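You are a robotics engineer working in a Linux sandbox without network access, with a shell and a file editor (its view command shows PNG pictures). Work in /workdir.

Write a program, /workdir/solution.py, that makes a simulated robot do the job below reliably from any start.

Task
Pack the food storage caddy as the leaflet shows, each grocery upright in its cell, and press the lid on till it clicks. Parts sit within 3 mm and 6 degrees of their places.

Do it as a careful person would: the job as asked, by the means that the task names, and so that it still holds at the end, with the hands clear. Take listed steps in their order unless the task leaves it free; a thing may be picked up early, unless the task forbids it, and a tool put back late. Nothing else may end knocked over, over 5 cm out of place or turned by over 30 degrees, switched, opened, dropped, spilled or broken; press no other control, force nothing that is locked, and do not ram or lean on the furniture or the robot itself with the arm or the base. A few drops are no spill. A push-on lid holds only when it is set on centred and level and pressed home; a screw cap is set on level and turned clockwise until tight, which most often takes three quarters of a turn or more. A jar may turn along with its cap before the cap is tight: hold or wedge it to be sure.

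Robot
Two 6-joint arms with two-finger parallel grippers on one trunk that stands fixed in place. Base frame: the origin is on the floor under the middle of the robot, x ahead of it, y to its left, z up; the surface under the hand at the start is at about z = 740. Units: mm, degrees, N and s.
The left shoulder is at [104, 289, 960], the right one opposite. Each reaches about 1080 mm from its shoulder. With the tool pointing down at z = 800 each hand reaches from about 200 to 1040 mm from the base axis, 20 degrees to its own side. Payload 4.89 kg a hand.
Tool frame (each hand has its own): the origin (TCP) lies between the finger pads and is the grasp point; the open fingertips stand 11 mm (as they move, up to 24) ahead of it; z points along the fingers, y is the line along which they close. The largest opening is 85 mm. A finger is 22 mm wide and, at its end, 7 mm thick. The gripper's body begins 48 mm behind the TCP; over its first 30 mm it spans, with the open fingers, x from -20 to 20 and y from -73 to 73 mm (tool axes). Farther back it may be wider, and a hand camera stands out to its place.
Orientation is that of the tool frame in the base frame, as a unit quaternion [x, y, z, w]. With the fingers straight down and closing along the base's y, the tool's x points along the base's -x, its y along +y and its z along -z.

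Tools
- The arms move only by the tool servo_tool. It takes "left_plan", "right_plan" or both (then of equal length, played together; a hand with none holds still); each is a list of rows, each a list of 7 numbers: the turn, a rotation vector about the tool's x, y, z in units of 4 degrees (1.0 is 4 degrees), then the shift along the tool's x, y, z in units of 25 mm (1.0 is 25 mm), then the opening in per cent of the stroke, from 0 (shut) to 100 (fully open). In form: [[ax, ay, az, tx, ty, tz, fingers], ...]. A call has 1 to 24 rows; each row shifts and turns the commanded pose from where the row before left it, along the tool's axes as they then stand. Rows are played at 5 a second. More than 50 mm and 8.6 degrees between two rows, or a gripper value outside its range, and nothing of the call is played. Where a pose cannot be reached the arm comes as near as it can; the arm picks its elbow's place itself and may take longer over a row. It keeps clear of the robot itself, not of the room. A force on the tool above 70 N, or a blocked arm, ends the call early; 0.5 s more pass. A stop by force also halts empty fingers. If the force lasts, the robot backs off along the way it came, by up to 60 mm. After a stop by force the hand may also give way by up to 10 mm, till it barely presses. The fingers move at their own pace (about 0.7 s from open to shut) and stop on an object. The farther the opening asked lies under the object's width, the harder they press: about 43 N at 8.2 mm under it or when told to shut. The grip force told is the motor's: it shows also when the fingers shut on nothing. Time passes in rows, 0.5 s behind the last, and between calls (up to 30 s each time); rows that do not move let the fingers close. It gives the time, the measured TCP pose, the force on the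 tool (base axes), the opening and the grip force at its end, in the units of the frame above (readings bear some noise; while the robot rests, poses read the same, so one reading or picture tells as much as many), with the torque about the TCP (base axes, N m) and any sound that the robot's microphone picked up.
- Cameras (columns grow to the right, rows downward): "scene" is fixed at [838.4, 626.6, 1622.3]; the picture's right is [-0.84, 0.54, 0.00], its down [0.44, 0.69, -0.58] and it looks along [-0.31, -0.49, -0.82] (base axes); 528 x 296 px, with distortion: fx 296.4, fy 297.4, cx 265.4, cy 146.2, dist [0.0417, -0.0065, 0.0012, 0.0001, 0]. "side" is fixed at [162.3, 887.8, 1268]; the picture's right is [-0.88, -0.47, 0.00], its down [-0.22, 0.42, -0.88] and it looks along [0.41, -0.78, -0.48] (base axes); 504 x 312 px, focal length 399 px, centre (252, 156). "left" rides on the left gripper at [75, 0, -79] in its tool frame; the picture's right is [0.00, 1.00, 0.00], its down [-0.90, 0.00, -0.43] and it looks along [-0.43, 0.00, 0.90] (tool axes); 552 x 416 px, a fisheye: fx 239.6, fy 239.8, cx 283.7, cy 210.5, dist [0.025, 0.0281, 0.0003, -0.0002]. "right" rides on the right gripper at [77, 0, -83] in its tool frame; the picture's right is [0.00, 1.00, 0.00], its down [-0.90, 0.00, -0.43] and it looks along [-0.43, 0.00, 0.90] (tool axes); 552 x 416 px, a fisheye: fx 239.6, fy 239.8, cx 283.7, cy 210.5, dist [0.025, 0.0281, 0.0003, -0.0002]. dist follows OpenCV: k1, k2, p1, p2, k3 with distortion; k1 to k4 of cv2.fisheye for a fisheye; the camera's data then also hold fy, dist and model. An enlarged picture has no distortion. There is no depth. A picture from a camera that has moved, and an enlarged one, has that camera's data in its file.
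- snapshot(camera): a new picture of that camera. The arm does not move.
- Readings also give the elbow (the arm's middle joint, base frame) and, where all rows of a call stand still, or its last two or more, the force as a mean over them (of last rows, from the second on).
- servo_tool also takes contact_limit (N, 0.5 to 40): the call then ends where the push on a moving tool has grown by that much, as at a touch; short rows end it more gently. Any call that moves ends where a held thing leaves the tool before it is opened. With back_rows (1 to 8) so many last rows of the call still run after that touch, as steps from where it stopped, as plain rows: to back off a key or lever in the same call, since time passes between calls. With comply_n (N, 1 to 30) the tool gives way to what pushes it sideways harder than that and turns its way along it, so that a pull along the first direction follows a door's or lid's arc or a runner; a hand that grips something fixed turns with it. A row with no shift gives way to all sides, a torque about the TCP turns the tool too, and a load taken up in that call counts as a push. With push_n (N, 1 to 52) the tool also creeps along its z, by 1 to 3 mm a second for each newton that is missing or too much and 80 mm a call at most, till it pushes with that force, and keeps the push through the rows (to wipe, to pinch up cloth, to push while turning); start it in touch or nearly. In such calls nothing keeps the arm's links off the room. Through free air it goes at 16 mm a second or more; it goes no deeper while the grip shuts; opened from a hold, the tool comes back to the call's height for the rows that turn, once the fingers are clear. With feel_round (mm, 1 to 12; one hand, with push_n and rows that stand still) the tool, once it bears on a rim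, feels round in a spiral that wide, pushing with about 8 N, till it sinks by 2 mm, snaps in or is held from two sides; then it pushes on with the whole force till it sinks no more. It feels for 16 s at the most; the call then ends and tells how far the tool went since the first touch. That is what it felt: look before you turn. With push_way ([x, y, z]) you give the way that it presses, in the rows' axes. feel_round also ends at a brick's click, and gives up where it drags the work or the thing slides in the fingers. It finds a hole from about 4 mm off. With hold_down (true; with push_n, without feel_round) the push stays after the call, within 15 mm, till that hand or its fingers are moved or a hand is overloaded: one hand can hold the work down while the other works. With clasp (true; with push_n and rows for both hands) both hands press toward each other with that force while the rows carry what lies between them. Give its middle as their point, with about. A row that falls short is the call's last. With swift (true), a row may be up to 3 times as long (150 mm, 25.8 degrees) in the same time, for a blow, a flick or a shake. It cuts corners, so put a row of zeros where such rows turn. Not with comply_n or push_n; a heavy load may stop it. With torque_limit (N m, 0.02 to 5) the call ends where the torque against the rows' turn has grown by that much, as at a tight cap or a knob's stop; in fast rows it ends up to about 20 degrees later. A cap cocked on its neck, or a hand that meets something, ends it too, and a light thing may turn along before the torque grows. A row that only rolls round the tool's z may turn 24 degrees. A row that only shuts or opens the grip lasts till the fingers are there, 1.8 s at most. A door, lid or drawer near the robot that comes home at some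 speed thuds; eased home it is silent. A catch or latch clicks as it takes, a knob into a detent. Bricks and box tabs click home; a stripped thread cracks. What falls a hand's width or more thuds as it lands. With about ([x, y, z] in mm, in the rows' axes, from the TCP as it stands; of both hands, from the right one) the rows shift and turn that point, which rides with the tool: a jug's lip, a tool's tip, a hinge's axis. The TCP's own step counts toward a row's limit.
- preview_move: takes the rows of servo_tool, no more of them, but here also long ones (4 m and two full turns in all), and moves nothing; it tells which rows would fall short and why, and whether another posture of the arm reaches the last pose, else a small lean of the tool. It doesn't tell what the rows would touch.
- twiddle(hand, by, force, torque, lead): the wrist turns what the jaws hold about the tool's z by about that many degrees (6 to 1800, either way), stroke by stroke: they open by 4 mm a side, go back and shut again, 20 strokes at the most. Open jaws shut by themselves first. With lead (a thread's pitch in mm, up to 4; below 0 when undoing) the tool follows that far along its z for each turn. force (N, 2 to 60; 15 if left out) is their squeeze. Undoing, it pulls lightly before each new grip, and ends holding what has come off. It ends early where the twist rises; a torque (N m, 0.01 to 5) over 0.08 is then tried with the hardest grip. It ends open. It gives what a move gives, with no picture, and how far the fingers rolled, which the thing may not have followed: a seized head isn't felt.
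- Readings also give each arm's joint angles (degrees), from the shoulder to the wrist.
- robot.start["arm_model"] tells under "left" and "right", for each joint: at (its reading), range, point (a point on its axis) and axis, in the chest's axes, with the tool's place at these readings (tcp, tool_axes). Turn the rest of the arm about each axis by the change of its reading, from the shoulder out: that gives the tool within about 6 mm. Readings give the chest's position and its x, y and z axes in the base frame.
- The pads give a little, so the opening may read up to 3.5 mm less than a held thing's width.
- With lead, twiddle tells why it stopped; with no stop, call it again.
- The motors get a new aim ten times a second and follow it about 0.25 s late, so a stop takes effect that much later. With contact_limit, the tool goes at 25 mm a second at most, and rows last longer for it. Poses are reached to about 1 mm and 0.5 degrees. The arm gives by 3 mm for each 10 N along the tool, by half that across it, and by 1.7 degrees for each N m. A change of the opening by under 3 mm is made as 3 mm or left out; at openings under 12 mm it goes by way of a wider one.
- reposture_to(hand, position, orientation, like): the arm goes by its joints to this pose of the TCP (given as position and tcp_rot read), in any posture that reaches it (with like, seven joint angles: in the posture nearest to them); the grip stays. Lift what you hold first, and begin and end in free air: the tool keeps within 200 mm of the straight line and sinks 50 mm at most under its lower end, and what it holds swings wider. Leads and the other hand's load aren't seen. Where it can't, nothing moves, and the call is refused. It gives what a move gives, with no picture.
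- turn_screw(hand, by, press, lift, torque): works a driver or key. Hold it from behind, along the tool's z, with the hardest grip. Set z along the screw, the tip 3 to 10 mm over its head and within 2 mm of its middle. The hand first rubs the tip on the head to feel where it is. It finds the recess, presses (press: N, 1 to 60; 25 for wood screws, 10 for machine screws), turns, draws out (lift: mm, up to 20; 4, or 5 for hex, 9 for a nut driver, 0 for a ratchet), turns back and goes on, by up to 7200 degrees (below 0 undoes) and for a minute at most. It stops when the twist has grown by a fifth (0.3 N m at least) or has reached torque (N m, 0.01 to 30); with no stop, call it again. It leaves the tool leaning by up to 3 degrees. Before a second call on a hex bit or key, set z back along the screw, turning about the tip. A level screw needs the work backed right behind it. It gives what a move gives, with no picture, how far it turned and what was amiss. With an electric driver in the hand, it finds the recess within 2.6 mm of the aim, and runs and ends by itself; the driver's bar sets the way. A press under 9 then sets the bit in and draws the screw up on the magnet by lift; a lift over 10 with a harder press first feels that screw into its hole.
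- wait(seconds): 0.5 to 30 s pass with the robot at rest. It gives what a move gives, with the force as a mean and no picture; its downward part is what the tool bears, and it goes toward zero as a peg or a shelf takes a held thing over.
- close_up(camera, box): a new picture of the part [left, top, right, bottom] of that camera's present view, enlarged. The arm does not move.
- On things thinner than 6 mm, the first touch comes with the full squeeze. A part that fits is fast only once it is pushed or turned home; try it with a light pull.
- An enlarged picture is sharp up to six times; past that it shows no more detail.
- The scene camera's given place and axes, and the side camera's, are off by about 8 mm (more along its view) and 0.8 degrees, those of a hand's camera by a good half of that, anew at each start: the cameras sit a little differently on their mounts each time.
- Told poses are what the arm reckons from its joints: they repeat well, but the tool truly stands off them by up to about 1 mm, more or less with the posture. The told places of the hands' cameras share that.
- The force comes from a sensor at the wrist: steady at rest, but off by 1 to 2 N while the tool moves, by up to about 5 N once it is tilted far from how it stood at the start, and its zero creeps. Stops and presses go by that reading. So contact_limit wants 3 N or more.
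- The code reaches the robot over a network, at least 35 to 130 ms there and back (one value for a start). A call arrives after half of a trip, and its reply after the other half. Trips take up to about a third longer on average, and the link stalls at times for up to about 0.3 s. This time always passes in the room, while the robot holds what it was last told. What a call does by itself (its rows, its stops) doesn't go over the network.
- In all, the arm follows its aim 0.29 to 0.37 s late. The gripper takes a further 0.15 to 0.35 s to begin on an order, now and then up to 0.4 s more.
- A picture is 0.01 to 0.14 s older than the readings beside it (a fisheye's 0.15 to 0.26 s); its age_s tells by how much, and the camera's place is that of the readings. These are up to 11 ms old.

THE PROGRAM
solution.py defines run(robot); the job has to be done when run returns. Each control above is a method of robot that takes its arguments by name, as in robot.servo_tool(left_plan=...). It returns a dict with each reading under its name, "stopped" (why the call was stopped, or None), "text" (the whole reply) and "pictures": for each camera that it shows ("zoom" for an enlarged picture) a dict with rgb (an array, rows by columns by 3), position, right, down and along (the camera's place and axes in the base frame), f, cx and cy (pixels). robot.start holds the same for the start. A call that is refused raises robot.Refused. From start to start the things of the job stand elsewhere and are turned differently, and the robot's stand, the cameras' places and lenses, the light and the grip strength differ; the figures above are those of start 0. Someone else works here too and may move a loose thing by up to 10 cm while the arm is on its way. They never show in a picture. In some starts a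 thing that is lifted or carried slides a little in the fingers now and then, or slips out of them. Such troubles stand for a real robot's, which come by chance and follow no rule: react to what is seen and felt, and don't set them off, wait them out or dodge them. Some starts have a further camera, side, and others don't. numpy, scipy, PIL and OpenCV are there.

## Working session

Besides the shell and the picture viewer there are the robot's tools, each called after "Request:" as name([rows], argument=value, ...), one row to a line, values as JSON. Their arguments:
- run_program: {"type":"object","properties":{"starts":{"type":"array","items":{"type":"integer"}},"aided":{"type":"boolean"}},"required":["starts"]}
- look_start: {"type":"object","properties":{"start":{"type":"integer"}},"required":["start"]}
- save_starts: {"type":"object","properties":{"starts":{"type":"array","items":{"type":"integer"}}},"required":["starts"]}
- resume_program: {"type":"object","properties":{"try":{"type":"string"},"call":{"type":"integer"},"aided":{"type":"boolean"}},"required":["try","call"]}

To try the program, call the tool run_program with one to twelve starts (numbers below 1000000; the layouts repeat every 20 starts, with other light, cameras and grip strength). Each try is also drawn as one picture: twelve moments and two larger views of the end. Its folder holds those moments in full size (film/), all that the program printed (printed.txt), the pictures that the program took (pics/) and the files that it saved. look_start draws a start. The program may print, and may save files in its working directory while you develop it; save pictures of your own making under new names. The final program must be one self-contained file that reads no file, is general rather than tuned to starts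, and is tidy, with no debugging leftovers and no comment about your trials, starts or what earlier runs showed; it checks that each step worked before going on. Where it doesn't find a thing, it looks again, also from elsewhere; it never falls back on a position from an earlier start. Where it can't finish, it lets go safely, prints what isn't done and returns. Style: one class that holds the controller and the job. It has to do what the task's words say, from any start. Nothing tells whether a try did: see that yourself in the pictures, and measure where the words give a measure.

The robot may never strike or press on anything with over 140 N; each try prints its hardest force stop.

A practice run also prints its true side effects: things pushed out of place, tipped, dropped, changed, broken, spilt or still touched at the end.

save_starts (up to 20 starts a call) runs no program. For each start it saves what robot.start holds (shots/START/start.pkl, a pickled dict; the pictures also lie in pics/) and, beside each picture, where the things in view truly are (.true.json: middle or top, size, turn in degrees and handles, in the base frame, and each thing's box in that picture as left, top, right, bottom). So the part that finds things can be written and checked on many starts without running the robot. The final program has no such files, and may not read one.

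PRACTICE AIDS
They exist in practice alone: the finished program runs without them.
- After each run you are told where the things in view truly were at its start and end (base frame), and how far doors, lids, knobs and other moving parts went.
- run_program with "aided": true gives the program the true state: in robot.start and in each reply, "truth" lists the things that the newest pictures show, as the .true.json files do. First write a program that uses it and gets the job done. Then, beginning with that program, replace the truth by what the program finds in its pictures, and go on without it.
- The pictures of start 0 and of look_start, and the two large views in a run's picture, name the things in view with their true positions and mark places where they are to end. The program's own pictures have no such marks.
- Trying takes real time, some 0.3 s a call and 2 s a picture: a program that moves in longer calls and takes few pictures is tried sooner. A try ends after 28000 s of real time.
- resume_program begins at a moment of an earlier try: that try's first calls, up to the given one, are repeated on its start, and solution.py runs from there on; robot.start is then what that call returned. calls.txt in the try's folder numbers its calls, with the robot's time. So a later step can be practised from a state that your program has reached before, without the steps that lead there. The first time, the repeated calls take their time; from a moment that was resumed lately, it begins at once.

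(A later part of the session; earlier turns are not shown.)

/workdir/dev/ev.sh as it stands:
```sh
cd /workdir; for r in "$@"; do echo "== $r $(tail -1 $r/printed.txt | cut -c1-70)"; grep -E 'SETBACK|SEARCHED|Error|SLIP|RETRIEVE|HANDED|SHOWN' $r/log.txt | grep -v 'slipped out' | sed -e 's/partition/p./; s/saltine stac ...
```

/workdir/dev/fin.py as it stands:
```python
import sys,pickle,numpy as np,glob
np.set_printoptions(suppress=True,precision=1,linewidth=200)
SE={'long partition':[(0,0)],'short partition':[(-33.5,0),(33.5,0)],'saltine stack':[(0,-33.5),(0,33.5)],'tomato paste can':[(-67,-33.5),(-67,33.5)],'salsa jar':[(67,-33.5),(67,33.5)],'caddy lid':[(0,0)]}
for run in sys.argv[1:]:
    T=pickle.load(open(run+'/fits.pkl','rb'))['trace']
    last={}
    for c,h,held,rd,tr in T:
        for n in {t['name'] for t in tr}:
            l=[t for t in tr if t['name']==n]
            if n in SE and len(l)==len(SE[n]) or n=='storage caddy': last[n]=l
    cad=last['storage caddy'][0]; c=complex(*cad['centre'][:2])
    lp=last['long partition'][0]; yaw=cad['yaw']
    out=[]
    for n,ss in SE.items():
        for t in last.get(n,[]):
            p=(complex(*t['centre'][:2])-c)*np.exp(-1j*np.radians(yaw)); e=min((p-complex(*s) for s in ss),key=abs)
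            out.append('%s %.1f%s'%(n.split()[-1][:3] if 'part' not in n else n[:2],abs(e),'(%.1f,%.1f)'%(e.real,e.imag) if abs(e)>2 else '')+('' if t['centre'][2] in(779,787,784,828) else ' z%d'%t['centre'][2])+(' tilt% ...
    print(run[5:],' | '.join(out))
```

Request:
run_program(starts=[3,21,12,27,28,29,30,31], aided=true)

```text
start 3: the program ran to its end; ended at 362 s after 205 calls; force stops 0; side effects: none; picture: runs/018_start3/film.png
truly, at the start (base frame, mm): storage caddy middle [671.0, 39.0, 770.0], turned -17.0 degrees; long partition middle [796.0, 286.0, 780.0], turned -101.0 degrees; short partition middle [761.0, 293.0, 780.0], turned -101.0 degrees; short partition middle [727.0, 300.0, 780.0], turned -101.0 degrees; tomato paste can middle [621.0, -115.0, 783.0], turned -7.0 degrees; tomato paste can middle [681.0, -315.0, 783.0], turned -29.0 degrees; saltine stack middle [788.0, -327.0, 783.0], turned 165.0 degrees; saltine stack middle [516.0, -177.0, 783.0], turned -167.0 degrees; salsa jar middle [724.0, -133.0, 780.0], turned -73.0 degrees; salsa jar middle [497.0, 18.0, 780.0], turned 49.0 degrees; caddy lid middle [523.0, 304.0, 777.0], turned -31.0 degrees; partition block middle [759.0, 293.0, 748.0], turned -101.0 degrees; medium sauce bottle middle [605.0, 493.0, 799.0], turned -115.0 degrees; hot sauce bottle middle [687.0, 493.0, 799.0], turned -105.0 degrees; sardine tin middle [562.0, -385.0, 750.0], turned -2.0 degrees; mild sauce bottle middle [769.0, 493.0, 799.0], turned -80.0 degrees
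truly, at the end (base frame, mm): storage caddy middle [671.0, 39.0, 770.0], turned -17.0 degrees; long partition middle [762.0, 275.0, 789.0], turned -105.0 degrees; short partition middle [756.0, 294.0, 780.0], turned -101.0 degrees; short partition middle [729.0, 299.0, 780.0], turned -101.0 degrees; tomato paste can middle [621.0, -115.0, 783.0], turned -7.0 degrees; tomato paste can middle [681.0, -315.0, 783.0], turned -29.0 degrees; saltine stack middle [788.0, -327.0, 783.0], turned 165.0 degrees; saltine stack middle [516.0, -177.0, 783.0], turned -167.0 degrees; salsa jar middle [724.0, -133.0, 780.0], turned -73.0 degrees; salsa jar middle [497.0, 18.0, 780.0], turned 49.0 degrees; caddy lid middle [523.0, 304.0, 777.0], turned -31.0 degrees; partition block middle [760.0, 293.0, 748.0], turned -101.0 degrees; hot sauce bottle middle [687.0, 493.0, 799.0], turned -105.0 degrees; mild sauce bottle middle [769.0, 493.0, 799.0], turned -80.0 degrees; medium sauce bottle middle [605.0, 493.0, 799.0], turned -115.0 degrees; leaflet middle [940.0, 76.0, 873.0], turned -89.0 degrees
truly, parts that move: yellow mailer left outer wall turns from 90 (shut) to 0 (open) degrees: 0 at the start, 0 to 0 on the way, 0 at the end; yellow mailer left wall top turns from 90 (shut) to 0 (open) degrees: 0 at the start, 0 to 0 on the way, 0 at the end; yellow mailer left back ear turns from 90 (shut) to 0 (open) degrees: 0 at the start, 0 to 0 on the way, 0 at the end; yellow mailer left inner wall turns from 90 (shut) to 0 (open) degrees: 0 at the start, 0 to 0 on the way, 0 at the end; yellow mailer left front ear turns from 90 (shut) to 0 (open) degrees: -0 at the start, -0 to -0 on the way, -0 at the end
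Setback: the long partition slipped out of the fingers.
Looking for the long partition.
Setback: the long partition slipped out of the fingers.
Looking for the long partition.
Setback: the long partition could not be got at.
Looking for the long partition.
Setback: the long partition could not be got at.
Looking for the long partition.
Setback: the long partition could not be got at.
Looking for the long partition.
Setback: the long partition could not be got at.
ches')
                           ^^^^^^^^^^^^^^^^^^^^^^^^^^^^^^^^^^^
KeyError: 'too many searches'

start 21: the program ran to its end; ended at 982 s after 617 calls; force stops 0; side effects: none; picture: runs/018_start21/film.png
truly, at the start (base frame, mm): storage caddy middle [529.0, 31.0, 770.0], turned -27.0 degrees; long partition middle [775.0, 336.0, 780.0], turned -71.0 degrees; short partition middle [742.0, 325.0, 780.0], turned -71.0 degrees; short partition middle [709.0, 314.0, 780.0], turned -71.0 degrees; tomato paste can middle [782.0, -53.0, 783.0], turned -156.0 degrees; tomato paste can middle [805.0, -177.0, 783.0], turned 112.0 degrees; saltine stack middle [595.0, -171.0, 783.0], turned -94.0 degrees; saltine stack middle [711.0, 91.0, 783.0], turned -174.0 degrees; salsa jar middle [902.0, -237.0, 780.0], turned 114.0 degrees; salsa jar middle [549.0, -250.0, 780.0], turned -13.0 degrees; caddy lid middle [476.0, 326.0, 777.0], turned -27.0 degrees; sardine tin middle [562.0, -385.0, 750.0], turned -2.0 degrees; medium sauce bottle middle [605.0, 493.0, 799.0], turned -115.0 degrees; partition block middle [741.0, 325.0, 748.0], turned -71.0 degrees; price ticket middle [532.0, 497.0, 770.0], turned -90.0 degrees; hot sauce bottle middle [687.0, 493.0, 799.0], turned -105.0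 degrees
truly, at the end (base frame, mm): storage caddy middle [530.0, 31.0, 770.0], turned -27.0 degrees; long partition middle [530.0, 31.0, 779.0], turned -27.0 degrees; short partition middle [560.0, 17.0, 779.0], turned 63.0 degrees; short partition middle [500.0, 47.0, 779.0], turned 63.0 degrees; tomato paste can middle [486.0, 89.0, 787.0], turned 127.0 degrees; tomato paste can middle [457.0, 31.0, 787.0], turned 16.0 degrees; saltine stack middle [544.0, 61.0, 787.0], turned -26.0 degrees; saltine stack middle [516.0, 1.0, 787.0], turned -117.0 degrees; salsa jar middle [604.0, 30.0, 784.0], turned 132.0 degrees; salsa jar middle [574.0, -28.0, 784.0], turned -85.0 degrees; caddy lid middle [530.0, 31.0, 828.0], turned -27.0 degrees; price ticket middle [532.0, 575.0, 770.0], turned -90.0 degrees; price ticket middle [532.0, 497.0, 770.0], turned -90.0 degrees; mild sauce bottle middle [605.0, 575.0, 799.0], turned -55.0 degrees; price ticket middle [532.0, 653.0, 770.0], turned -90.0 degrees; medium sauce bottle middle [605.0, 493.0, 799.0], turned -115.0 degrees
truly, parts that move: yellow mailer left outer wall turns from 90 (shut) to 0 (open) degrees: 0 at the start, 0 to 0 on the way, 0 at the end; yellow mailer left wall top turns from 90 (shut) to 0 (open) degrees: 0 at the start, 0 to 0 on the way, 0 at the end; yellow mailer left back ear turns from 90 (shut) to 0 (open) degrees: 0 at the start, 0 to 0 on the way, 0 at the end; yellow mailer left inner wall turns from 90 (shut) to 0 (open) degrees: 0 at the start, 0 to 0 on the way, 0 at the end; yellow mailer left front ear turns from 90 (shut) to 0 (open) degrees: -0 at the start, -0 to -0 on the way, -0 at the end; yellow mailer left lid wing turns from 90 (shut) to 0 (open) degrees: 0 at the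 start, 0 to 0 on the way, 0 at the end
Setback: the can slipped out of the fingers.
Looking for the can.
Setback: the can could not be got at.
Looking for the can.
Setback: the can was not caught by the fingers.
Looking for the can.
Setback: the can slipped out of the fingers.
Looking for the can.
Setback: the can slipped out of the fingers.
Looking for the can.
Setback: the can slipped out of the fingers.
Looking for the can.
Setback: the lid slipped out of the fingers.
Looking for the lid.
The caddy is packed and its lid has clicked.

start 12: the program ran to its end; ended at 393 s after 230 calls; force stops 0; side effects: none; picture: runs/018_start12/film.png
truly, at the start (base frame, mm): storage caddy middle [740.0, 21.0, 770.0], turned -178.0 degrees; long partition middle [797.0, 220.0, 780.0], turned -100.0 degrees; short partition middle [763.0, 226.0, 780.0], turned -100.0 degrees; short partition middle [728.0, 232.0, 780.0], turned -100.0 degrees; tomato paste can middle [566.0, -217.0, 783.0], turned 74.0 degrees; tomato paste can middle [771.0, -160.0, 783.0], turned 2.0 degrees; saltine stack middle [664.0, -137.0, 783.0], turned 157.0 degrees; saltine stack middle [795.0, -305.0, 783.0], turned 13.0 degrees; salsa jar middle [561.0, 46.0, 780.0], turned 121.0 degrees; salsa jar middle [692.0, -276.0, 780.0], turned -16.0 degrees; caddy lid middle [531.0, 251.0, 777.0], turned -116.0 degrees; sardine tin middle [612.0, -385.0, 750.0], turned -2.0 degrees; partition block middle [761.0, 226.0, 748.0], turned -100.0 degrees; medium sauce bottle middle [655.0, 493.0, 799.0], turned -115.0 degrees; price ticket middle [582.0, 497.0, 770.0], turned -90.0 degrees; hot sauce bottle middle [737.0, 493.0, 799.0], turned -105.0 degrees
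truly, at the end (base frame, mm): storage caddy middle [740.0, 21.0, 770.0], turned -178.0 degrees; long partition middle [780.0, 170.0, 770.0], turned -146.0 degrees; short partition middle [757.0, 227.0, 780.0], turned -100.0 degrees; short partition middle [728.0, 232.0, 780.0], turned -100.0 degrees; tomato paste can middle [566.0, -217.0, 783.0], turned 74.0 degrees; tomato paste can middle [771.0, -160.0, 783.0], turned 2.0 degrees; saltine stack middle [664.0, -137.0, 783.0], turned 157.0 degrees; saltine stack middle [795.0, -305.0, 783.0], turned 13.0 degrees; salsa jar middle [561.0, 46.0, 780.0], turned 121.0 degrees; salsa jar middle [692.0, -276.0, 780.0], turned -16.0 degrees; caddy lid middle [531.0, 251.0, 777.0], turned -116.0 degrees; partition block middle [761.0, 226.0, 748.0], turned -100.0 degrees; leaflet middle [965.0, 61.0, 873.0], turned -92.0 degrees; hot sauce bottle middle [737.0, 493.0, 799.0], turned -105.0 degrees; mild sauce bottle middle [819.0, 493.0, 799.0], turned -80.0 degrees; medium sauce bottle middle [655.0, 493.0, 799.0], turned -115.0 degrees
truly, parts that move: yellow mailer left outer wall turns from 90 (shut) to 0 (open) degrees: 0 at the start, 0 to 0 on the way, 0 at the end; yellow mailer left wall top turns from 90 (shut) to 0 (open) degrees: 0 at the start, 0 to 0 on the way, 0 at the end; yellow mailer left inner wall turns from 90 (shut) to 0 (open) degrees: 0 at the start, 0 to 0 on the way, 0 at the end; yellow mailer left front ear turns from 90 (shut) to 0 (open) degrees: -0 at the start, -0 to -0 on the way, -0 at the end; yellow mailer left back ear turns from 90 (shut) to 0 (open) degrees: 0 at the start, 0 to 0 on the way, 0 at the end
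Setback: the long partition slipped out of the fingers.
Looking for the long partition.
Setback: the long partition could not be got at.
Looking for the long partition.
Setback: the long partition could not be got at.
Looking for the long partition.
Setback: the long partition could not be got at.
Looking for the long partition.
Setback: the long partition could not be got at.
Looking for the long partition.
Setback: the long partition could not be got at.
ches')
                           ^^^^^^^^^^^^^^^^^^^^^^^^^^^^^^^^^^^
KeyError: 'too many searches'

start 27: the program ran to its end; ended at 391 s after 232 calls; force stops 0; side effects: none; picture: runs/018_start27/film.png
truly, at the start (base frame, mm): storage caddy middle [401.0, -64.0, 770.0], turned -94.0 degrees; long partition middle [728.0, 180.0, 780.0], turned -72.0 degrees; short partition middle [695.0, 169.0, 780.0], turned -72.0 degrees; short partition middle [661.0, 159.0, 780.0], turned -72.0 degrees; tomato paste can middle [696.0, -389.0, 783.0], turned -154.0 degrees; tomato paste can middle [482.0, -363.0, 783.0], turned -73.0 degrees; saltine stack middle [420.0, -249.0, 783.0], turned -7.0 degrees; saltine stack middle [615.0, -127.0, 783.0], turned -108.0 degrees; salsa jar middle [727.0, -133.0, 780.0], turned -165.0 degrees; salsa jar middle [617.0, -24.0, 780.0], turned 50.0 degrees; caddy lid middle [436.0, 209.0, 777.0], turned -98.0 degrees; sardine tin middle [512.0, -485.0, 750.0], turned -2.0 degrees; medium sauce bottle middle [555.0, 393.0, 799.0], turned -115.0 degrees; partition block middle [693.0, 169.0, 748.0], turned -72.0 degrees; hot sauce bottle middle [637.0, 393.0, 799.0], turned -105.0 degrees; price ticket middle [482.0, 397.0, 770.0], turned -90.0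 degrees
truly, at the end (base frame, mm): storage caddy middle [401.0, -64.0, 770.0], turned -94.0 degrees; long partition middle [722.0, 166.0, 769.0], turned -64.0 degrees; short partition middle [687.0, 166.0, 780.0], turned -72.0 degrees; short partition middle [659.0, 158.0, 780.0], turned -72.0 degrees; tomato paste can middle [696.0, -389.0, 783.0], turned -154.0 degrees; tomato paste can middle [482.0, -363.0, 783.0], turned -73.0 degrees; saltine stack middle [420.0, -249.0, 783.0], turned -7.0 degrees; saltine stack middle [615.0, -127.0, 783.0], turned -108.0 degrees; salsa jar middle [727.0, -133.0, 780.0], turned -165.0 degrees; salsa jar middle [617.0, -24.0, 780.0], turned 50.0 degrees; caddy lid middle [436.0, 209.0, 777.0], turned -98.0 degrees; partition block middle [690.0, 168.0, 748.0], turned -72.0 degrees; mild sauce bottle middle [719.0, 393.0, 799.0], turned -80.0 degrees; hot sauce bottle middle [637.0, 393.0, 799.0], turned -105.0 degrees; leaflet middle [891.0, -43.0, 873.0], turned -88.0 degrees; medium sauce bottle middle [555.0, 393.0, 799.0], turned -115.0 degrees
truly, parts that move: yellow mailer left inner wall turns from 90 (shut) to 0 (open) degrees: 0 at the start, 0 to 0 on the way, 0 at the end; yellow mailer left back ear turns from 90 (shut) to 0 (open) degrees: 0 at the start, 0 to 0 on the way, 0 at the end; yellow mailer left wall top turns from 90 (shut) to 0 (open) degrees: 0 at the start, 0 to 0 on the way, 0 at the end; yellow mailer left outer wall turns from 90 (shut) to 0 (open) degrees: 0 at the start, 0 to 0 on the way, 0 at the end
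Setback: the long partition slipped out of the fingers.
Looking for the long partition.
Setback: the long partition could not be got at.
Looking for the long partition.
Setback: the long partition could not be got at.
Looking for the long partition.
Setback: the long partition could not be got at.
Looking for the long partition.
Setback: the long partition was not caught by the fingers.
Looking for the long partition.
Setback: the long partition could not be got at.
ches')
                           ^^^^^^^^^^^^^^^^^^^^^^^^^^^^^^^^^^^
KeyError: 'too many searches'

start 28: the program ran to its end; ended at 822 s after 506 calls; force stops 0; side effects: none; picture: runs/018_start28/film.png
truly, at the start (base frame, mm): storage caddy middle [616.0, -135.0, 770.0], turned -104.0 degrees; long partition middle [798.0, 154.0, 780.0], turned -97.0 degrees; short partition middle [764.0, 159.0, 780.0], turned -97.0 degrees; short partition middle [729.0, 164.0, 780.0], turned -97.0 degrees; tomato paste can middle [775.0, -207.0, 783.0], turned 159.0 degrees; tomato paste can middle [784.0, -450.0, 783.0], turned -165.0 degrees; saltine stack middle [514.0, -352.0, 783.0], turned 169.0 degrees; saltine stack middle [703.0, -313.0, 783.0], turned 120.0 degrees; salsa jar middle [448.0, -92.0, 780.0], turned 84.0 degrees; salsa jar middle [436.0, -184.0, 780.0], turned 57.0 degrees; caddy lid middle [453.0, 113.0, 777.0], turned -150.0 degrees; sardine tin middle [562.0, -535.0, 750.0], turned -2.0 degrees; price ticket middle [532.0, 503.0, 770.0], turned -90.0 degrees; hot sauce bottle middle [605.0, 507.0, 799.0], turned -45.0 degrees; price ticket middle [532.0, 425.0, 770.0], turned -90.0 degrees; mild sauce bottle middle [605.0, 425.0, 799.0], turned -55.0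 degrees
truly, at the end (base frame, mm): storage caddy middle [618.0, -134.0, 770.0], turned -103.0 degrees; long partition middle [619.0, -134.0, 779.0], turned -103.0 degrees; short partition middle [626.0, -101.0, 779.0], turned -13.0 degrees; short partition middle [611.0, -167.0, 779.0], turned 167.0 degrees; tomato paste can middle [666.0, -77.0, 787.0], turned -169.0 degrees; tomato paste can middle [601.0, -63.0, 787.0], turned 138.0 degrees; saltine stack middle [586.0, -126.0, 787.0], turned 167.0 degrees; saltine stack middle [650.0, -142.0, 787.0], turned -103.0 degrees; salsa jar middle [635.0, -206.0, 784.0], turned 25.0 degrees; salsa jar middle [570.0, -192.0, 784.0], turned 88.0 degrees; caddy lid middle [618.0, -134.0, 828.0], turned -103.0 degrees; price ticket middle [532.0, 503.0, 770.0], turned -90.0 degrees; hot sauce bottle middle [605.0, 507.0, 799.0], turned -45.0 degrees; price ticket middle [532.0, 425.0, 770.0], turned -90.0 degrees; yellow mailer left inner wall middle [414.0, -636.0, 741.0], turned to 0.0 degrees (shut 90.0, open 0.0); sardine tin middle [562.0, -535.0, 750.0], turned -2.0 degrees
truly, parts that move: yellow mailer left inner wall turns from 90 (shut) to 0 (open) degrees: 0 at the start, 0 to 0 on the way, 0 at the end; yellow mailer left wall top turns from 90 (shut) to 0 (open) degrees: 0 at the start, 0 to 0 on the way, 0 at the end; yellow mailer left outer wall turns from 90 (shut) to 0 (open) degrees: 0 at the start, 0 to 0 on the way, 0 at the end; yellow mailer left back ear turns from 90 (shut) to 0 (open) degrees: 0 at the start, 0 to 0 on the way, 0 at the end; yellow mailer left front ear turns from 90 (shut) to 0 (open) degrees: -0 at the start, -0 to -0 on the way, -0 at the end; yellow mailer left lid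 wing turns from 90 (shut) to 0 (open) degrees: 0 at the start, 0 to 0 on the way, 0 at the end
Setback: the long partition slipped out of the fingers.
Looking for the long partition.
Setback: the short partition slipped out of the fingers.
Looking for the short partition.
Setback: the saltine stack slipped out of the fingers.
Looking for the saltine stack.
The caddy is packed and its lid has clicked.

start 29: the program ran to its end; ended at 1115 s after 663 calls; force stops 0; side effects: none; picture: runs/018_start29/film.png
truly, at the start (base frame, mm): storage caddy middle [582.0, -8.0, 770.0], turned -99.0 degrees; long partition middle [806.0, 288.0, 780.0], turned -86.0 degrees; short partition middle [771.0, 285.0, 780.0], turned -86.0 degrees; short partition middle [736.0, 283.0, 780.0], turned -86.0 degrees; tomato paste can middle [431.0, 9.0, 783.0], turned 145.0 degrees; tomato paste can middle [772.0, 26.0, 783.0], turned -75.0 degrees; saltine stack middle [582.0, -346.0, 783.0], turned 115.0 degrees; saltine stack middle [534.0, -197.0, 783.0], turned -172.0 degrees; salsa jar middle [688.0, -207.0, 780.0], turned -28.0 degrees; salsa jar middle [802.0, -368.0, 780.0], turned 83.0 degrees; caddy lid middle [497.0, 235.0, 777.0], turned -176.0 degrees; medium sauce bottle middle [605.0, 443.0, 799.0], turned -115.0 degrees; hot sauce bottle middle [687.0, 443.0, 799.0], turned -105.0 degrees; mild sauce bottle middle [769.0, 443.0, 799.0], turned -80.0 degrees; price ticket middle [532.0, 447.0, 770.0], turned -90.0 degrees; partition block middle [769.0, 285.0, 748.0], turned -86.0 degrees
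truly, at the end (base frame, mm): storage caddy middle [583.0, -8.0, 770.0], turned -100.0 degrees; long partition middle [583.0, -7.0, 779.0], turned 80.0 degrees; short partition middle [578.0, -40.0, 779.0], turned -10.0 degrees; short partition middle [589.0, 26.0, 779.0], turned -10.0 degrees; tomato paste can middle [562.0, 64.0, 787.0], turned 153.0 degrees; tomato paste can middle [627.0, 55.0, 787.0], turned -39.0 degrees; saltine stack middle [615.0, -13.0, 787.0], turned 171.0 degrees; saltine stack middle [549.0, -1.0, 787.0], turned 170.0 degrees; salsa jar middle [603.0, -79.0, 784.0], turned -77.0 degrees; salsa jar middle [538.0, -68.0, 784.0], turned 117.0 degrees; caddy lid middle [583.0, -8.0, 828.0], turned -99.0 degrees; mild sauce bottle middle [605.0, 525.0, 799.0], turned -55.0 degrees; hot sauce bottle middle [605.0, 607.0, 799.0], turned -45.0 degrees; price ticket middle [532.0, 447.0, 770.0], turned -90.0 degrees; yellow mailer left wall top middle [414.0, -570.0, 741.0], turned to 0.0 degrees (shut 90.0, open 0.0); yellow mailer left inner wall middle [414.0, -536.0, 741.0], turned to 0.0 degrees (shut 90.0, open 0.0)
truly, parts that move: yellow mailer left wall top turns from 90 (shut) to 0 (open) degrees: 0 at the start, 0 to 0 on the way, 0 at the end; yellow mailer left inner wall turns from 90 (shut) to 0 (open) degrees: 0 at the start, 0 to 0 on the way, 0 at the end; yellow mailer left outer wall turns from 90 (shut) to 0 (open) degrees: 0 at the start, 0 to 0 on the way, 0 at the end; yellow mailer left back ear turns from 90 (shut) to 0 (open) degrees: 0 at the start, 0 to 0 on the way, 0 at the end; yellow mailer left front ear turns from 90 (shut) to 0 (open) degrees: -0 at the start, -0 to -0 on the way, -0 at the end; yellow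 mailer left lid wing turns from 90 (shut) to 0 (open) degrees: 0 at the start, 0 to 0 on the way, 0 at the end
Setback: the long partition slipped out of the fingers.
Looking for the long partition.
Setback: the saltine stack slipped out of the fingers.
Looking for the saltine stack.
Setback: the can slipped out of the fingers.
Looking for the can.
Setback: the can slipped out of the fingers.
Looking for the can.
Setback: the can slipped out of the fingers.
Looking for the can.
Setback: the jar slipped out of the fingers.
Looking for the jar.
The caddy is packed and its lid has clicked.

start 30: the program ran to its end; ended at 1041 s after 634 calls; force stops 0; side effects: none; picture: runs/018_start30/film.png
truly, at the start (base frame, mm): storage caddy middle [742.0, 109.0, 770.0], turned -9.0 degrees; long partition middle [899.0, 333.0, 780.0], turned -93.0 degrees; short partition middle [864.0, 335.0, 780.0], turned -93.0 degrees; short partition middle [829.0, 337.0, 780.0], turned -93.0 degrees; tomato paste can middle [607.0, -37.0, 783.0], turned -102.0 degrees; tomato paste can middle [836.0, -254.0, 783.0], turned 106.0 degrees; saltine stack middle [499.0, -132.0, 783.0], turned -43.0 degrees; saltine stack middle [645.0, -227.0, 783.0], turned -78.0 degrees; salsa jar middle [814.0, -27.0, 780.0], turned -43.0 degrees; salsa jar middle [741.0, -149.0, 780.0], turned 157.0 degrees; caddy lid middle [595.0, 348.0, 777.0], turned 62.0 degrees; sardine tin middle [662.0, -335.0, 750.0], turned -2.0 degrees; price ticket middle [632.0, 547.0, 770.0], turned -90.0 degrees; medium sauce bottle middle [705.0, 543.0, 799.0], turned -115.0 degrees; yellow mailer left inner wall middle [514.0, -436.0, 741.0], turned to 0.0 degrees (shut 90.0, open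 0.0); hot sauce bottle middle [787.0, 543.0, 799.0], turned -105.0 degrees
truly, at the end (base frame, mm): storage caddy middle [744.0, 112.0, 770.0], turned -8.0 degrees; long partition middle [744.0, 112.0, 779.0], turned 172.0 degrees; short partition middle [777.0, 107.0, 779.0], turned -98.0 degrees; short partition middle [711.0, 117.0, 779.0], turned -98.0 degrees; tomato paste can middle [674.0, 89.0, 787.0], turned -52.0 degrees; tomato paste can middle [682.0, 154.0, 787.0], turned 47.0 degrees; saltine stack middle [734.0, 87.0, 787.0], turned 82.0 degrees; saltine stack middle [749.0, 146.0, 787.0], turned -8.0 degrees; salsa jar middle [815.0, 135.0, 784.0], turned 54.0 degrees; salsa jar middle [806.0, 69.0, 784.0], turned 88.0 degrees; caddy lid middle [744.0, 112.0, 828.0], turned -8.0 degrees; yellow mailer left front ear middle [422.0, -513.0, 741.0], turned to -0.0 degrees (shut 90.0, open 0.0); yellow mailer left outer wall middle [514.0, -505.0, 741.0], turned to 0.0 degrees (shut 90.0, open 0.0); yellow mailer front wall middle [421.0, -640.0, 741.0], turned to 0.0 degrees (shut 90.0, open 0.0); price ticket middle [632.0, 547.0, 770.0], turned -90.0 degrees; yellow mailer middle [514.0, -640.0, 741.0], turned -90.0 degrees
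truly, parts that move: yellow mailer left inner wall turns from 90 (shut) to 0 (open) degrees: 0 at the start, 0 to 0 on the way, 0 at the end; yellow mailer left front ear turns from 90 (shut) to 0 (open) degrees: -0 at the start, -0 to -0 on the way, -0 at the end; yellow mailer left outer wall turns from 90 (shut) to 0 (open) degrees: 0 at the start, 0 to 0 on the way, 0 at the end; yellow mailer front wall turns from 90 (shut) to 0 (open) degrees: 0 at the start, 0 to 0 on the way, 0 at the end; yellow mailer left wall top turns from 90 (shut) to 0 (open) degrees: 0 at the start, 0 to 0 on the way, 0 at the end; yellow mailer left back ear turns from 90 (shut) to 0 (open) degrees: 0 at the start, 0 to 0 on the way, 0 at the end; yellow mailer left lid wing turns from 90 (shut) to 0 (open) degrees: 0 at the start, 0 to 0 on the way, 0 at the end
Setback: the long partition slipped out of the fingers.
Looking for the long partition.
Setback: the short partition slipped out of the fingers.
Looking for the short partition.
Setback: the can slipped out of the fingers.
Looking for the can.
Setback: the can slipped out of the fingers.
Looking for the can.
Setback: the jar slipped out of the fingers.
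Looking for the jar.
Setback: the jar slipped out of the fingers.
Looking for the jar.
Setback: the lid is not where it was.
Looking for the lid.
The caddy is packed and its lid has clicked.

start 31: the program ran to its end; ended at 3728 s after 2075 calls; force stops 0; side effects: none; picture: runs/018_start31/film.png
truly, at the start (base frame, mm): storage caddy middle [536.0, -179.0, 770.0], turned 82.0 degrees; long partition middle [843.0, 113.0, 780.0], turned -86.0 degrees; short partition middle [808.0, 110.0, 780.0], turned -86.0 degrees; short partition middle [773.0, 108.0, 780.0], turned -86.0 degrees; tomato paste can middle [737.0, -65.0, 783.0], turned 47.0 degrees; tomato paste can middle [746.0, -314.0, 783.0], turned 14.0 degrees; saltine stack middle [744.0, -441.0, 783.0], turned 48.0 degrees; saltine stack middle [746.0, -204.0, 783.0], turned 172.0 degrees; salsa jar middle [582.0, -343.0, 780.0], turned -112.0 degrees; salsa jar middle [836.0, -453.0, 780.0], turned 7.0 degrees; caddy lid middle [528.0, 116.0, 777.0], turned -143.0 degrees; sardine tin middle [612.0, -535.0, 750.0], turned -2.0 degrees; medium sauce bottle middle [655.0, 343.0, 799.0], turned -115.0 degrees; price ticket middle [582.0, 347.0, 770.0], turned -90.0 degrees; yellow mailer left inner wall middle [464.0, -636.0, 741.0], turned to 0.0 degrees (shut 90.0, open 0.0); yellow mailer left lid wing middle [650.0, -724.0, 741.0], turned to 0.0 degrees (shut 90.0, open 0.0)
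truly, at the end (base frame, mm): storage caddy middle [539.0, -179.0, 770.0], turned 82.0 degrees; long partition middle [539.0, -179.0, 779.0], turned 82.0 degrees; short partition middle [544.0, -146.0, 779.0], turned -8.0 degrees; short partition middle [535.0, -213.0, 779.0], turned -8.0 degrees; tomato paste can middle [498.0, -240.0, 787.0], turned 84.0 degrees; tomato paste can middle [565.0, -251.0, 787.0], turned -39.0 degrees; saltine stack middle [501.0, -170.0, 787.0], turned -9.0 degrees; saltine stack middle [572.0, -178.0, 787.0], turned 167.0 degrees; salsa jar middle [537.0, -169.0, 856.0], turned -139.0 degrees; salsa jar middle [581.0, -118.0, 784.0], turned -30.0 degrees; caddy lid middle [528.0, 116.0, 777.0], turned -143.0 degrees; price ticket middle [582.0, 503.0, 770.0], turned -90.0 degrees; hot sauce bottle middle [655.0, 507.0, 799.0], turned -45.0 degrees; price ticket middle [582.0, 425.0, 770.0], turned -90.0 degrees; sardine tin middle [612.0, -535.0, 750.0], turned -2.0 degrees; mild sauce bottle middle [655.0, 425.0, 799.0], turned -55.0 degrees
truly, parts that move: yellow mailer left inner wall turns from 90 (shut) to 0 (open) degrees: 0 at the start, 0 to 0 on the way, 0 at the end; yellow mailer left lid wing turns from 90 (shut) to 0 (open) degrees: 0 at the start, 0 to 0 on the way, 0 at the end; yellow mailer left wall top turns from 90 (shut) to 0 (open) degrees: 0 at the start, 0 to 0 on the way, 0 at the end; yellow mailer left outer wall turns from 90 (shut) to 0 (open) degrees: 0 at the start, 0 to 0 on the way, 0 at the end; yellow mailer left front ear turns from 90 (shut) to 0 (open) degrees: -0 at the start, -0 to -0 on the way, -0 at the end; yellow mailer left back ear turns from 90 (shut) to 0 (open) degrees: 0 at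 the start, 0 to 0 on the way, 0 at the end; yellow mailer tuck flap turns from 90 (shut) to 0 (open) degrees: -0 at the start, -0 to -0 on the way, -0 at the end; yellow mailer lid turns from 90 (shut) to 0 (open) degrees: -0 at the start, -0 to -0 on the way, -0 at the end
Setback: the long partition slipped out of the fingers.
Looking for the long partition.
Setback: the short partition slipped out of the fingers.
Looking for the short partition.
Setback: the saltine stack is not where it was.
Looking for the saltine stack.
Setback: the jar slipped out of the fingers.
Looking for the jar.
Setback: the jar slipped out of the fingers.
Looking for the jar.
Setback: the jar cannot be found.
Looking for the jar.
Setback: the jar cannot be found.
Looking for the jar.
Setback: the jar cannot be found.
Looking for the jar.
Setback: the jar cannot be found.
Looking for the jar.
Setback: the jar cannot be found.
ches')
                           ^^^^^^^^^^^^^^^^^^^^^^^^^^^^^^^^^^^
KeyError: 'too many searches'
```

```bash
cd /workdir && sh dev/ev.sh runs/018_start{3,12,27,21,28,29,30}; python dev/fin.py runs/018_start{21,28,29,30,31}
```

```text
== runs/018_start3 
[62] SEARCHED long p. standing [794. 287. 780.] tilt 0 err [-2. 0. 0.] true tilt 4
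[71] SLIP long p.
[101] SEARCHED long p. fallen [761. 273. 787.] tilt 22 err [1. 2. 2.] true tilt 25
[101] RETRIEVE long p. cost 5.1 left tilt 26 roll -113 grip [-6. 0. 78.] [ 0.26 -0. -0.97] gape 23 room 1.4
[105] SETBACK the long p. could not be got at
[134] SEARCHED long p. fallen [761. 276. 790.] tilt 22 err [ 1. -1. -1.] true tilt 25
[134] RETRIEVE long p. cost 8.2 left tilt 22 roll -105 grip [ 0. 0. 79.] [ 0. -0. -1.] gape 23 room 1.8
[138] SETBACK the long p. could not be got at
[167] SEARCHED long p. fallen [761. 273. 787.] tilt 23 err [1. 2. 2.] true tilt 25
[167] RETRIEVE long p. cost 12.9 left tilt 23 roll 74 grip [-0. 0. 79.] [ 0. -0. -1.] gape 23 room 1.4
[171] SETBACK the long p. could not be got at
[200] SEARCHED long p. fallen [761. 273. 787.] tilt 22 err [1. 2. 2.] true tilt 25
[200] RETRIEVE long p. cost 16.2 left tilt 22 roll 74 grip [ 0. -0. 79.] [ 0. -0. -1.] gape 23 room 1.8
[204] SETBACK the long p. could not be got at
 if s.nsearch > s.most: raise KeyError('too many searches')
KeyError: 'too many searches'
== runs/018_start12 
[62] SLIP long p.
[92] SEARCHED long p. fallen [781. 170. 768.] tilt 70 err [-1. -0. 2.] true tilt 67
[92] RETRIEVE long p. cost 10.0 left tilt 0 roll -48 grip [ -1. -18. 72.] [ 0.06 0.93 -0.35] gape 44.0 room 3.1
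[96] SETBACK the long p. could not be got at
[125] SEARCHED long p. fallen [781. 170. 769.] tilt 69 err [-1. -0. 1.] true tilt 67
[125] RETRIEVE long p. cost 13.8 left tilt 0 roll -48 grip [ -1. -18. 73.] [ 0.06 0.93 -0.35] gape 44.0 room 3.2
[129] SETBACK the long p. could not be got at
[158] SEARCHED long p. fallen [781. 170. 769.] tilt 70 err [-1. -0. 1.] true tilt 67
[158] RETRIEVE long p. cost 17.7 left tilt 0 roll -48 grip [ -1. -18. 72.] [ 0.06 0.94 -0.35] gape 44.0 room 3.3
[162] SETBACK the long p. could not be got at
[192] SEARCHED long p. fallen [781. 170. 769.] tilt 70 err [-1. -0. 1.] true tilt 67
[192] RETRIEVE long p. cost 21.9 left tilt 0 roll -48 grip [ -1. -18. 72.] [ 0.06 0.94 -0.35] gape 44.0 room 3.1
[196] SETBACK the long p. could not be got at
[225] SEARCHED long p. fallen [781. 170. 769.] tilt 69 err [-1. -0. 1.] true tilt 68
[225] RETRIEVE long p. cost 25.6 left tilt 0 roll -48 grip [ -1. -18. 73.] [ 0.06 0.93 -0.35] gape 44.0 room 3.3
[229] SETBACK the long p. could not be got at
 if s.nsearch > s.most: raise KeyError('too many searches')
KeyError: 'too many searches'
== runs/018_start27 
[62] SLIP long p.
[92] SEARCHED long p. fallen [723. 164. 771.] tilt 56 err [0. 1. 1.] true tilt 55
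[92] RETRIEVE long p. cost 17.2 left tilt 0 roll 38 grip [ 2. -13. 76.] [-0.1 0.82 -0.56] gape 44.0 room -1.1
[96] SETBACK the long p. could not be got at
[125] SEARCHED long p. fallen [723. 164. 770.] tilt 56 err [-0. 1. 1.] true tilt 56
[125] RETRIEVE long p. cost 20.9 left tilt 0 roll 38 grip [ 2. -13. 76.] [-0.1 0.82 -0.56] gape 44.0 room -0.9
[129] SETBACK the long p. could not be got at
[158] SEARCHED long p. fallen [723. 164. 770.] tilt 57 err [1. 1. 1.] true tilt 56
[158] RETRIEVE long p. cost 25.2 left tilt 0 roll 38 grip [ 2. -13. 76.] [-0.1 0.83 -0.55] gape 44.0 room -1.1
[162] SETBACK the long p. could not be got at
[191] SEARCHED long p. fallen [723. 164. 770.] tilt 57 err [1. 1. 1.] true tilt 56
[191] RETRIEVE long p. cost 25.5 left tilt 34 roll 31 grip [ 0. -22. 65.] [ 0. 1. -0.] gape 44.0 room -1.3
[198] SETBACK the long p. was not caught by the fingers
[227] SEARCHED long p. fallen [721. 165. 767.] tilt 59 err [-0. 1. 2.] true tilt 59
[227] RETRIEVE long p. cost 29.4 left tilt 0 roll 38 grip [ 2. -14. 75.] [-0.09 0.86 -0.51] gape 44.0 room -1.1
[231] SETBACK the long p. could not be got at
 if s.nsearch > s.most: raise KeyError('too many searches')
KeyError: 'too many searches'
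== runs/018_start21 The caddy is packed and its lid has clicked.
[212] SLIP can
[242] SEARCHED can fallen [449. 31. 787.] tilt 1 err [-0. 0. 0.] true tilt 0
[242] RETRIEVE can cost -0.9 left tilt 1 roll -85 grip [ 0. 0. 82.] [ 0. -0. -1.] gape 72 room 5.7
[247] SETBACK the can could not be got at
[276] SEARCHED can fallen [449. 31. 787.] tilt 1 err [0. 0. 0.] true tilt 0
[276] RETRIEVE can cost -0.9 right tilt 1 roll 113 grip [ 0. -0. 82.] [ 0. -0. -1.] gape 72 room 10.7
[316] SETBACK the can was not caught by the fingers
[348] SEARCHED can standing [798. 34. 783.] tilt 1 err [-0. 1. -0.] true tilt 0
[356] SLIP can
[386] SEARCHED can standing [799. 40. 783.] tilt 0 err [-0. 1. -0.] true tilt 0
[423] SEARCHED can standing [806. 39. 784.] tilt 0 err [ 1. 0. -1.] true tilt 0
[460] SEARCHED can standing [816. 51. 783.] tilt 1 err [ 0. 1. -0.] true tilt 0
[558] SLIP lid
[588] SEARCHED lid standing [465. 331. 777.] tilt 0 err [ 1. -0. 0.] true tilt 0
== runs/018_start28 The caddy is packed and its lid has clicked.
[63] SLIP long p.
[93] SEARCHED long p. fallen [676. 7. 786.] tilt 93 err [1. 1. 0.] true tilt 91
[93] RETRIEVE long p. cost 10.4 right tilt 17 roll -48 grip [ -0. -22. 65.] [-0. 1. -0.] gape 44.0 room 20.9
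[114] HANDED [ 480. -1. 1011.] tilt 44 err [ 1. 0. -1.] true tilt 44
[143] SLIP short p.
[173] SEARCHED short p. fallen [691. 12. 742.] tilt 90 err [ 0. 1. -1.] true tilt 90
[173] RETRIEVE short p. cost 11.8 right tilt 15 roll -111 grip [ 0. -24. 59.] [-0. 0.97 0.26] gape 44.0 room 2.5
[196] HANDED [ 480. -0. 1005.] tilt 53 err [ 0. 0. -1.] true tilt 53
[282] SLIP salt
[321] SEARCHED salt fallen [ 743. -286. 765.] tilt 90 err [-1. -1. -1.] true tilt 90
[321] RETRIEVE salt cost 1.1 right tilt 1 roll 21 grip [ 9. 0. 20.] [-1. 0. -0.] gape 68.5 room 14.2
[338] HANDED [ 480. 2. 1007.] tilt 42 err [-1. -1. 2.] true tilt 45
== runs/018_start29 The caddy is packed and its lid has clicked.
[61] SLIP long p.
[63] SEARCHED long p. standing [803. 287. 780.] tilt 0 err [-1. 1. 0.] true tilt 3
[76] SHOWN change [-0.5 2.1 0.3] [ 0.3 0. -0.6] sup 0.82 [ 479. 2. 1045.] tilt 0 err [ 1. -2. -0.] true tilt 0
[184] SLIP salt
[222] SEARCHED salt fallen [ 556. -285. 764.] tilt 90 err [ 0. -1. -0.] true tilt 90
[222] RETRIEVE salt cost 1.0 right tilt 0 roll -63 grip [ 9. -0. 20.] [-1. -0. -0.] gape 68.5 room 16.4
[240] HANDED [ 480. -0. 1009.] tilt 43 err [ 1. -1. 2.] true tilt 45
[272] SLIP can
[352] SEARCHED can fallen [557. 65. 786.] tilt 1 err [ 1. -1. 1.] true tilt 0
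[352] RETRIEVE can cost -0.6 left tilt 1 roll 127 grip [ 0. 0. 82.] [ 0. 0. -1.] gape 72 room 9.7
[440] SEARCHED can fallen [566. 65. 786.] tilt 0 err [-0. -1. 1.] true tilt 0
[440] RETRIEVE can cost -0.7 left tilt 0 roll -85 grip [-0. 0. 82.] [ 0. 0. -1.] gape 72 room 10.0
[476] SLIP can
[506] SEARCHED can standing [747. 23. 783.] tilt 1 err [ 2. -0. -0.] true tilt 0
[575] SLIP jar
[605] SEARCHED jar standing [ 689. -224. 780.] tilt 0 err [ 1. -1. -0.] true tilt 0
== runs/018_start30 The caddy is packed and its lid has clicked.
[61] SLIP long p.
[64] SEARCHED long p. standing [897. 333. 780.] tilt 0 err [ 2. -0. 0.] true tilt 5
[77] SHOWN change [-0.5 1.6 -3.3] [ 0.5 0.1 -0.3] sup 0.80 [ 480. 2. 1042.] tilt 1 err [ 1. -1. 0.] true tilt 0
[132] SLIP short p.
[134] SEARCHED short p. standing [862. 335. 780.] tilt 0 err [-2. -0. 0.] true tilt 3
[148] SHOWN change [-0.1 1.5 -7.9] [ 0.6 0.4 -0.1] sup 0.76 [ 480. 2. 1037.] tilt 1 err [-1. -1. 1.] true tilt 0
[230] SLIP can
[260] SEARCHED can standing [627. -51. 783.] tilt 0 err [-0. 0. -0.] true tilt 0
[299] SLIP can
[329] SEARCHED can standing [ 800. -189. 783.] tilt 0 err [-0. 1. -0.] true tilt 0
[369] SLIP jar
[467] SEARCHED jar fallen [ 611. -288. 766.] tilt 90 err [ 1. -1. -0.] true tilt 90
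[467] RETRIEVE jar cost 1.7 right tilt 5 roll 3 grip [ 9. 0. 20.] [-1. -0. -0.] gape 69 room 14.3
[504] SEARCHED jar fallen [ 636. -283. 766.] tilt 89 err [ 1. -1. -0.] true tilt 90
[504] RETRIEVE jar cost 1.6 right tilt 3 roll -2 grip [ 9. 0. 20.] [-1. 0. -0.] gape 69 room 15.8
[523] HANDED [ 478. 4. 1006.] tilt 47 err [ 1. -0. -1.] true tilt 48
[577] SETBACK the lid is not where it was
[606] SEARCHED lid standing [588. 402. 777.] tilt 0 err [ 1. 2. -0.] true tilt 0
018_start21 lo 0.0 | sh 1.2 | sh 0.8 | sta 1.2 | sta 1.2 | can 2.3(1.5,-1.8) | can 2.0 | jar 1.0 | jar 1.4 | lid 0.0
018_start28 lo 1.0 | sh 0.6 | sh 0.6 | sta 0.8 | sta 0.8 | can 0.8 | can 1.9 | jar 1.0 | jar 0.4 | lid 0.0
018_start29 lo 1.0 | sh 1.3 | sh 1.0 | sta 1.3 | sta 1.6 | can 0.4 | can 2.9(-2.7,-1.1) | jar 1.6 | jar 0.4 | lid 0.0
018_start30 lo 0.0 | sh 0.4 | sh 0.4 | sta 9.8(-6.4,7.4) | sta 0.9 | can 1.3 | can 0.6 | jar 0.8 | jar 0.6 | lid 0.0
018_start31 lo 0.0 | sh 0.4 | sh 1.1 | sta 6.5(3.6,5.4) | sta 5.7(5.6,1.0) | can 1.6 | can 2.4(-0.7,-2.3) | jar 64.8(-57.4,-30.1) z856 tilt90 | jar 0.8 | lid 295.2(290.6,51.9) z777
```

```bash
cd /workdir && sh dev/ev.sh runs/018_start31 | head -24; grep LOCATE runs/018_start31/log.txt | tail -12 | cut -c1-120
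```

```text
== runs/018_start31 
[61] SLIP long p.
[63] SEARCHED long p. standing [842. 112. 780.] tilt 0 err [ 0. -0. 0.] true tilt 0
[76] SHOWN change [-0.7 1.3 0.1] [ 0.3 0.1 -0.2] sup 0.82 [ 480. 2. 1044.] tilt 1 err [-0. -1. 1.] true tilt 0
[136] SLIP short p.
[167] SEARCHED short p. fallen [ 543. -146. 778.] tilt 0 err [0. 1. 1.] true tilt 1
[167] RETRIEVE short p. cost 2.2 left tilt 0 roll 31 grip [ 0. 0. 79.] [ 0. -0. -1.] gape 13 room 2.2
[178] SHOWN change [0.3 1.3 0.3] [ 0.5 -0.5 -0.1] sup 0.73 [ 481. 1. 1045.] tilt 1 err [ 0. -1. 1.] true tilt 0
[233] SETBACK the salt is not where it was
[270] SEARCHED salt standing [ 756. -498. 783.] tilt 0 err [ 0. -0. -0.] true tilt 0
[367] SLIP jar
[397] SEARCHED jar fallen [ 797. -476. 766.] tilt 90 err [-2. 0. -0.] true tilt 90
[397] RETRIEVE jar cost 1.9 right tilt 3 roll 101 grip [ 9. 0. 20.] [-1. -0. -0.] gape 69 room 16.3
[417] HANDED [ 481. -1. 1009.] tilt 45 err [ 0. -0. -0.] true tilt 45
[449] SLIP jar
[774] SEARCHED jar lost [ 527. -147. 904.] tilt 0 err [ 10. -22. -48.] true tilt 90
[774] SETBACK the jar cannot be found
[1098] SEARCHED jar lost [ 527. -147. 904.] tilt 0 err [ 10. -22. -48.] true tilt 90
[1098] SETBACK the jar cannot be found
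[1423] SEARCHED jar lost [ 527. -147. 904.] tilt 0 err [ 10. -22. -48.] true tilt 90
[1423] SETBACK the jar cannot be found
[1750] SEARCHED jar lost [ 527. -147. 904.] tilt 0 err [ 10. -22. -48.] true tilt 90
[1750] SETBACK the jar cannot be found
[2075] SEARCHED jar lost [ 527. -147. 904.] tilt 0 err [ 10. -22. -48.] true tilt 90
[1700]  LOCATE 44 jar 0.13 [659. 424. 811.] tilt 7 err [ -78. -542.  -27.] true tilt 0
[1750]  LOCATE 45 jar 0.06 [651. 429. 809.] tilt 13 err [ -70. -547.  -25.] true tilt 0
[1764]  LOCATE 46 jar 0.14 [ 536. -170.  855.] tilt 89 err [1. 1. 1.] true tilt 90
[1816]  LOCATE 47 jar 0.06 [652. 427. 812.] tilt 13 err [ -71. -545.  -28.] true tilt 0
[1833]  LOCATE 48 jar 0.13 [659. 424. 811.] tilt 6 err [ -78. -542.  -27.] true tilt 0
[1882]  LOCATE 49 jar 0.08 [ 534. -170.  854.] tilt 87 err [3. 1. 2.] true tilt 90
[1896]  LOCATE 50 jar 0.15 [ 537. -169.  854.] tilt 88 err [-0.  0.  2.] true tilt 90
[1947]  LOCATE 51 jar 0.07 [652. 429. 809.] tilt 13 err [ -71. -547.  -25.] true tilt 0
[1962]  LOCATE 52 jar 0.13 [659. 425. 812.] tilt 6 err [ -78. -543.  -28.] true tilt 0
[2011]  LOCATE 53 jar 0.08 [ 534. -169.  853.] tilt 86 err [3. 0. 3.] true tilt 90
[2025]  LOCATE 54 jar 0.15 [ 537. -169.  854.] tilt 88 err [-0.  0.  2.] true tilt 90
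[2075]  LOCATE 55 jar 0.07 [ 535. -170.  853.] tilt 87 err [2. 1. 3.] true tilt 90
```

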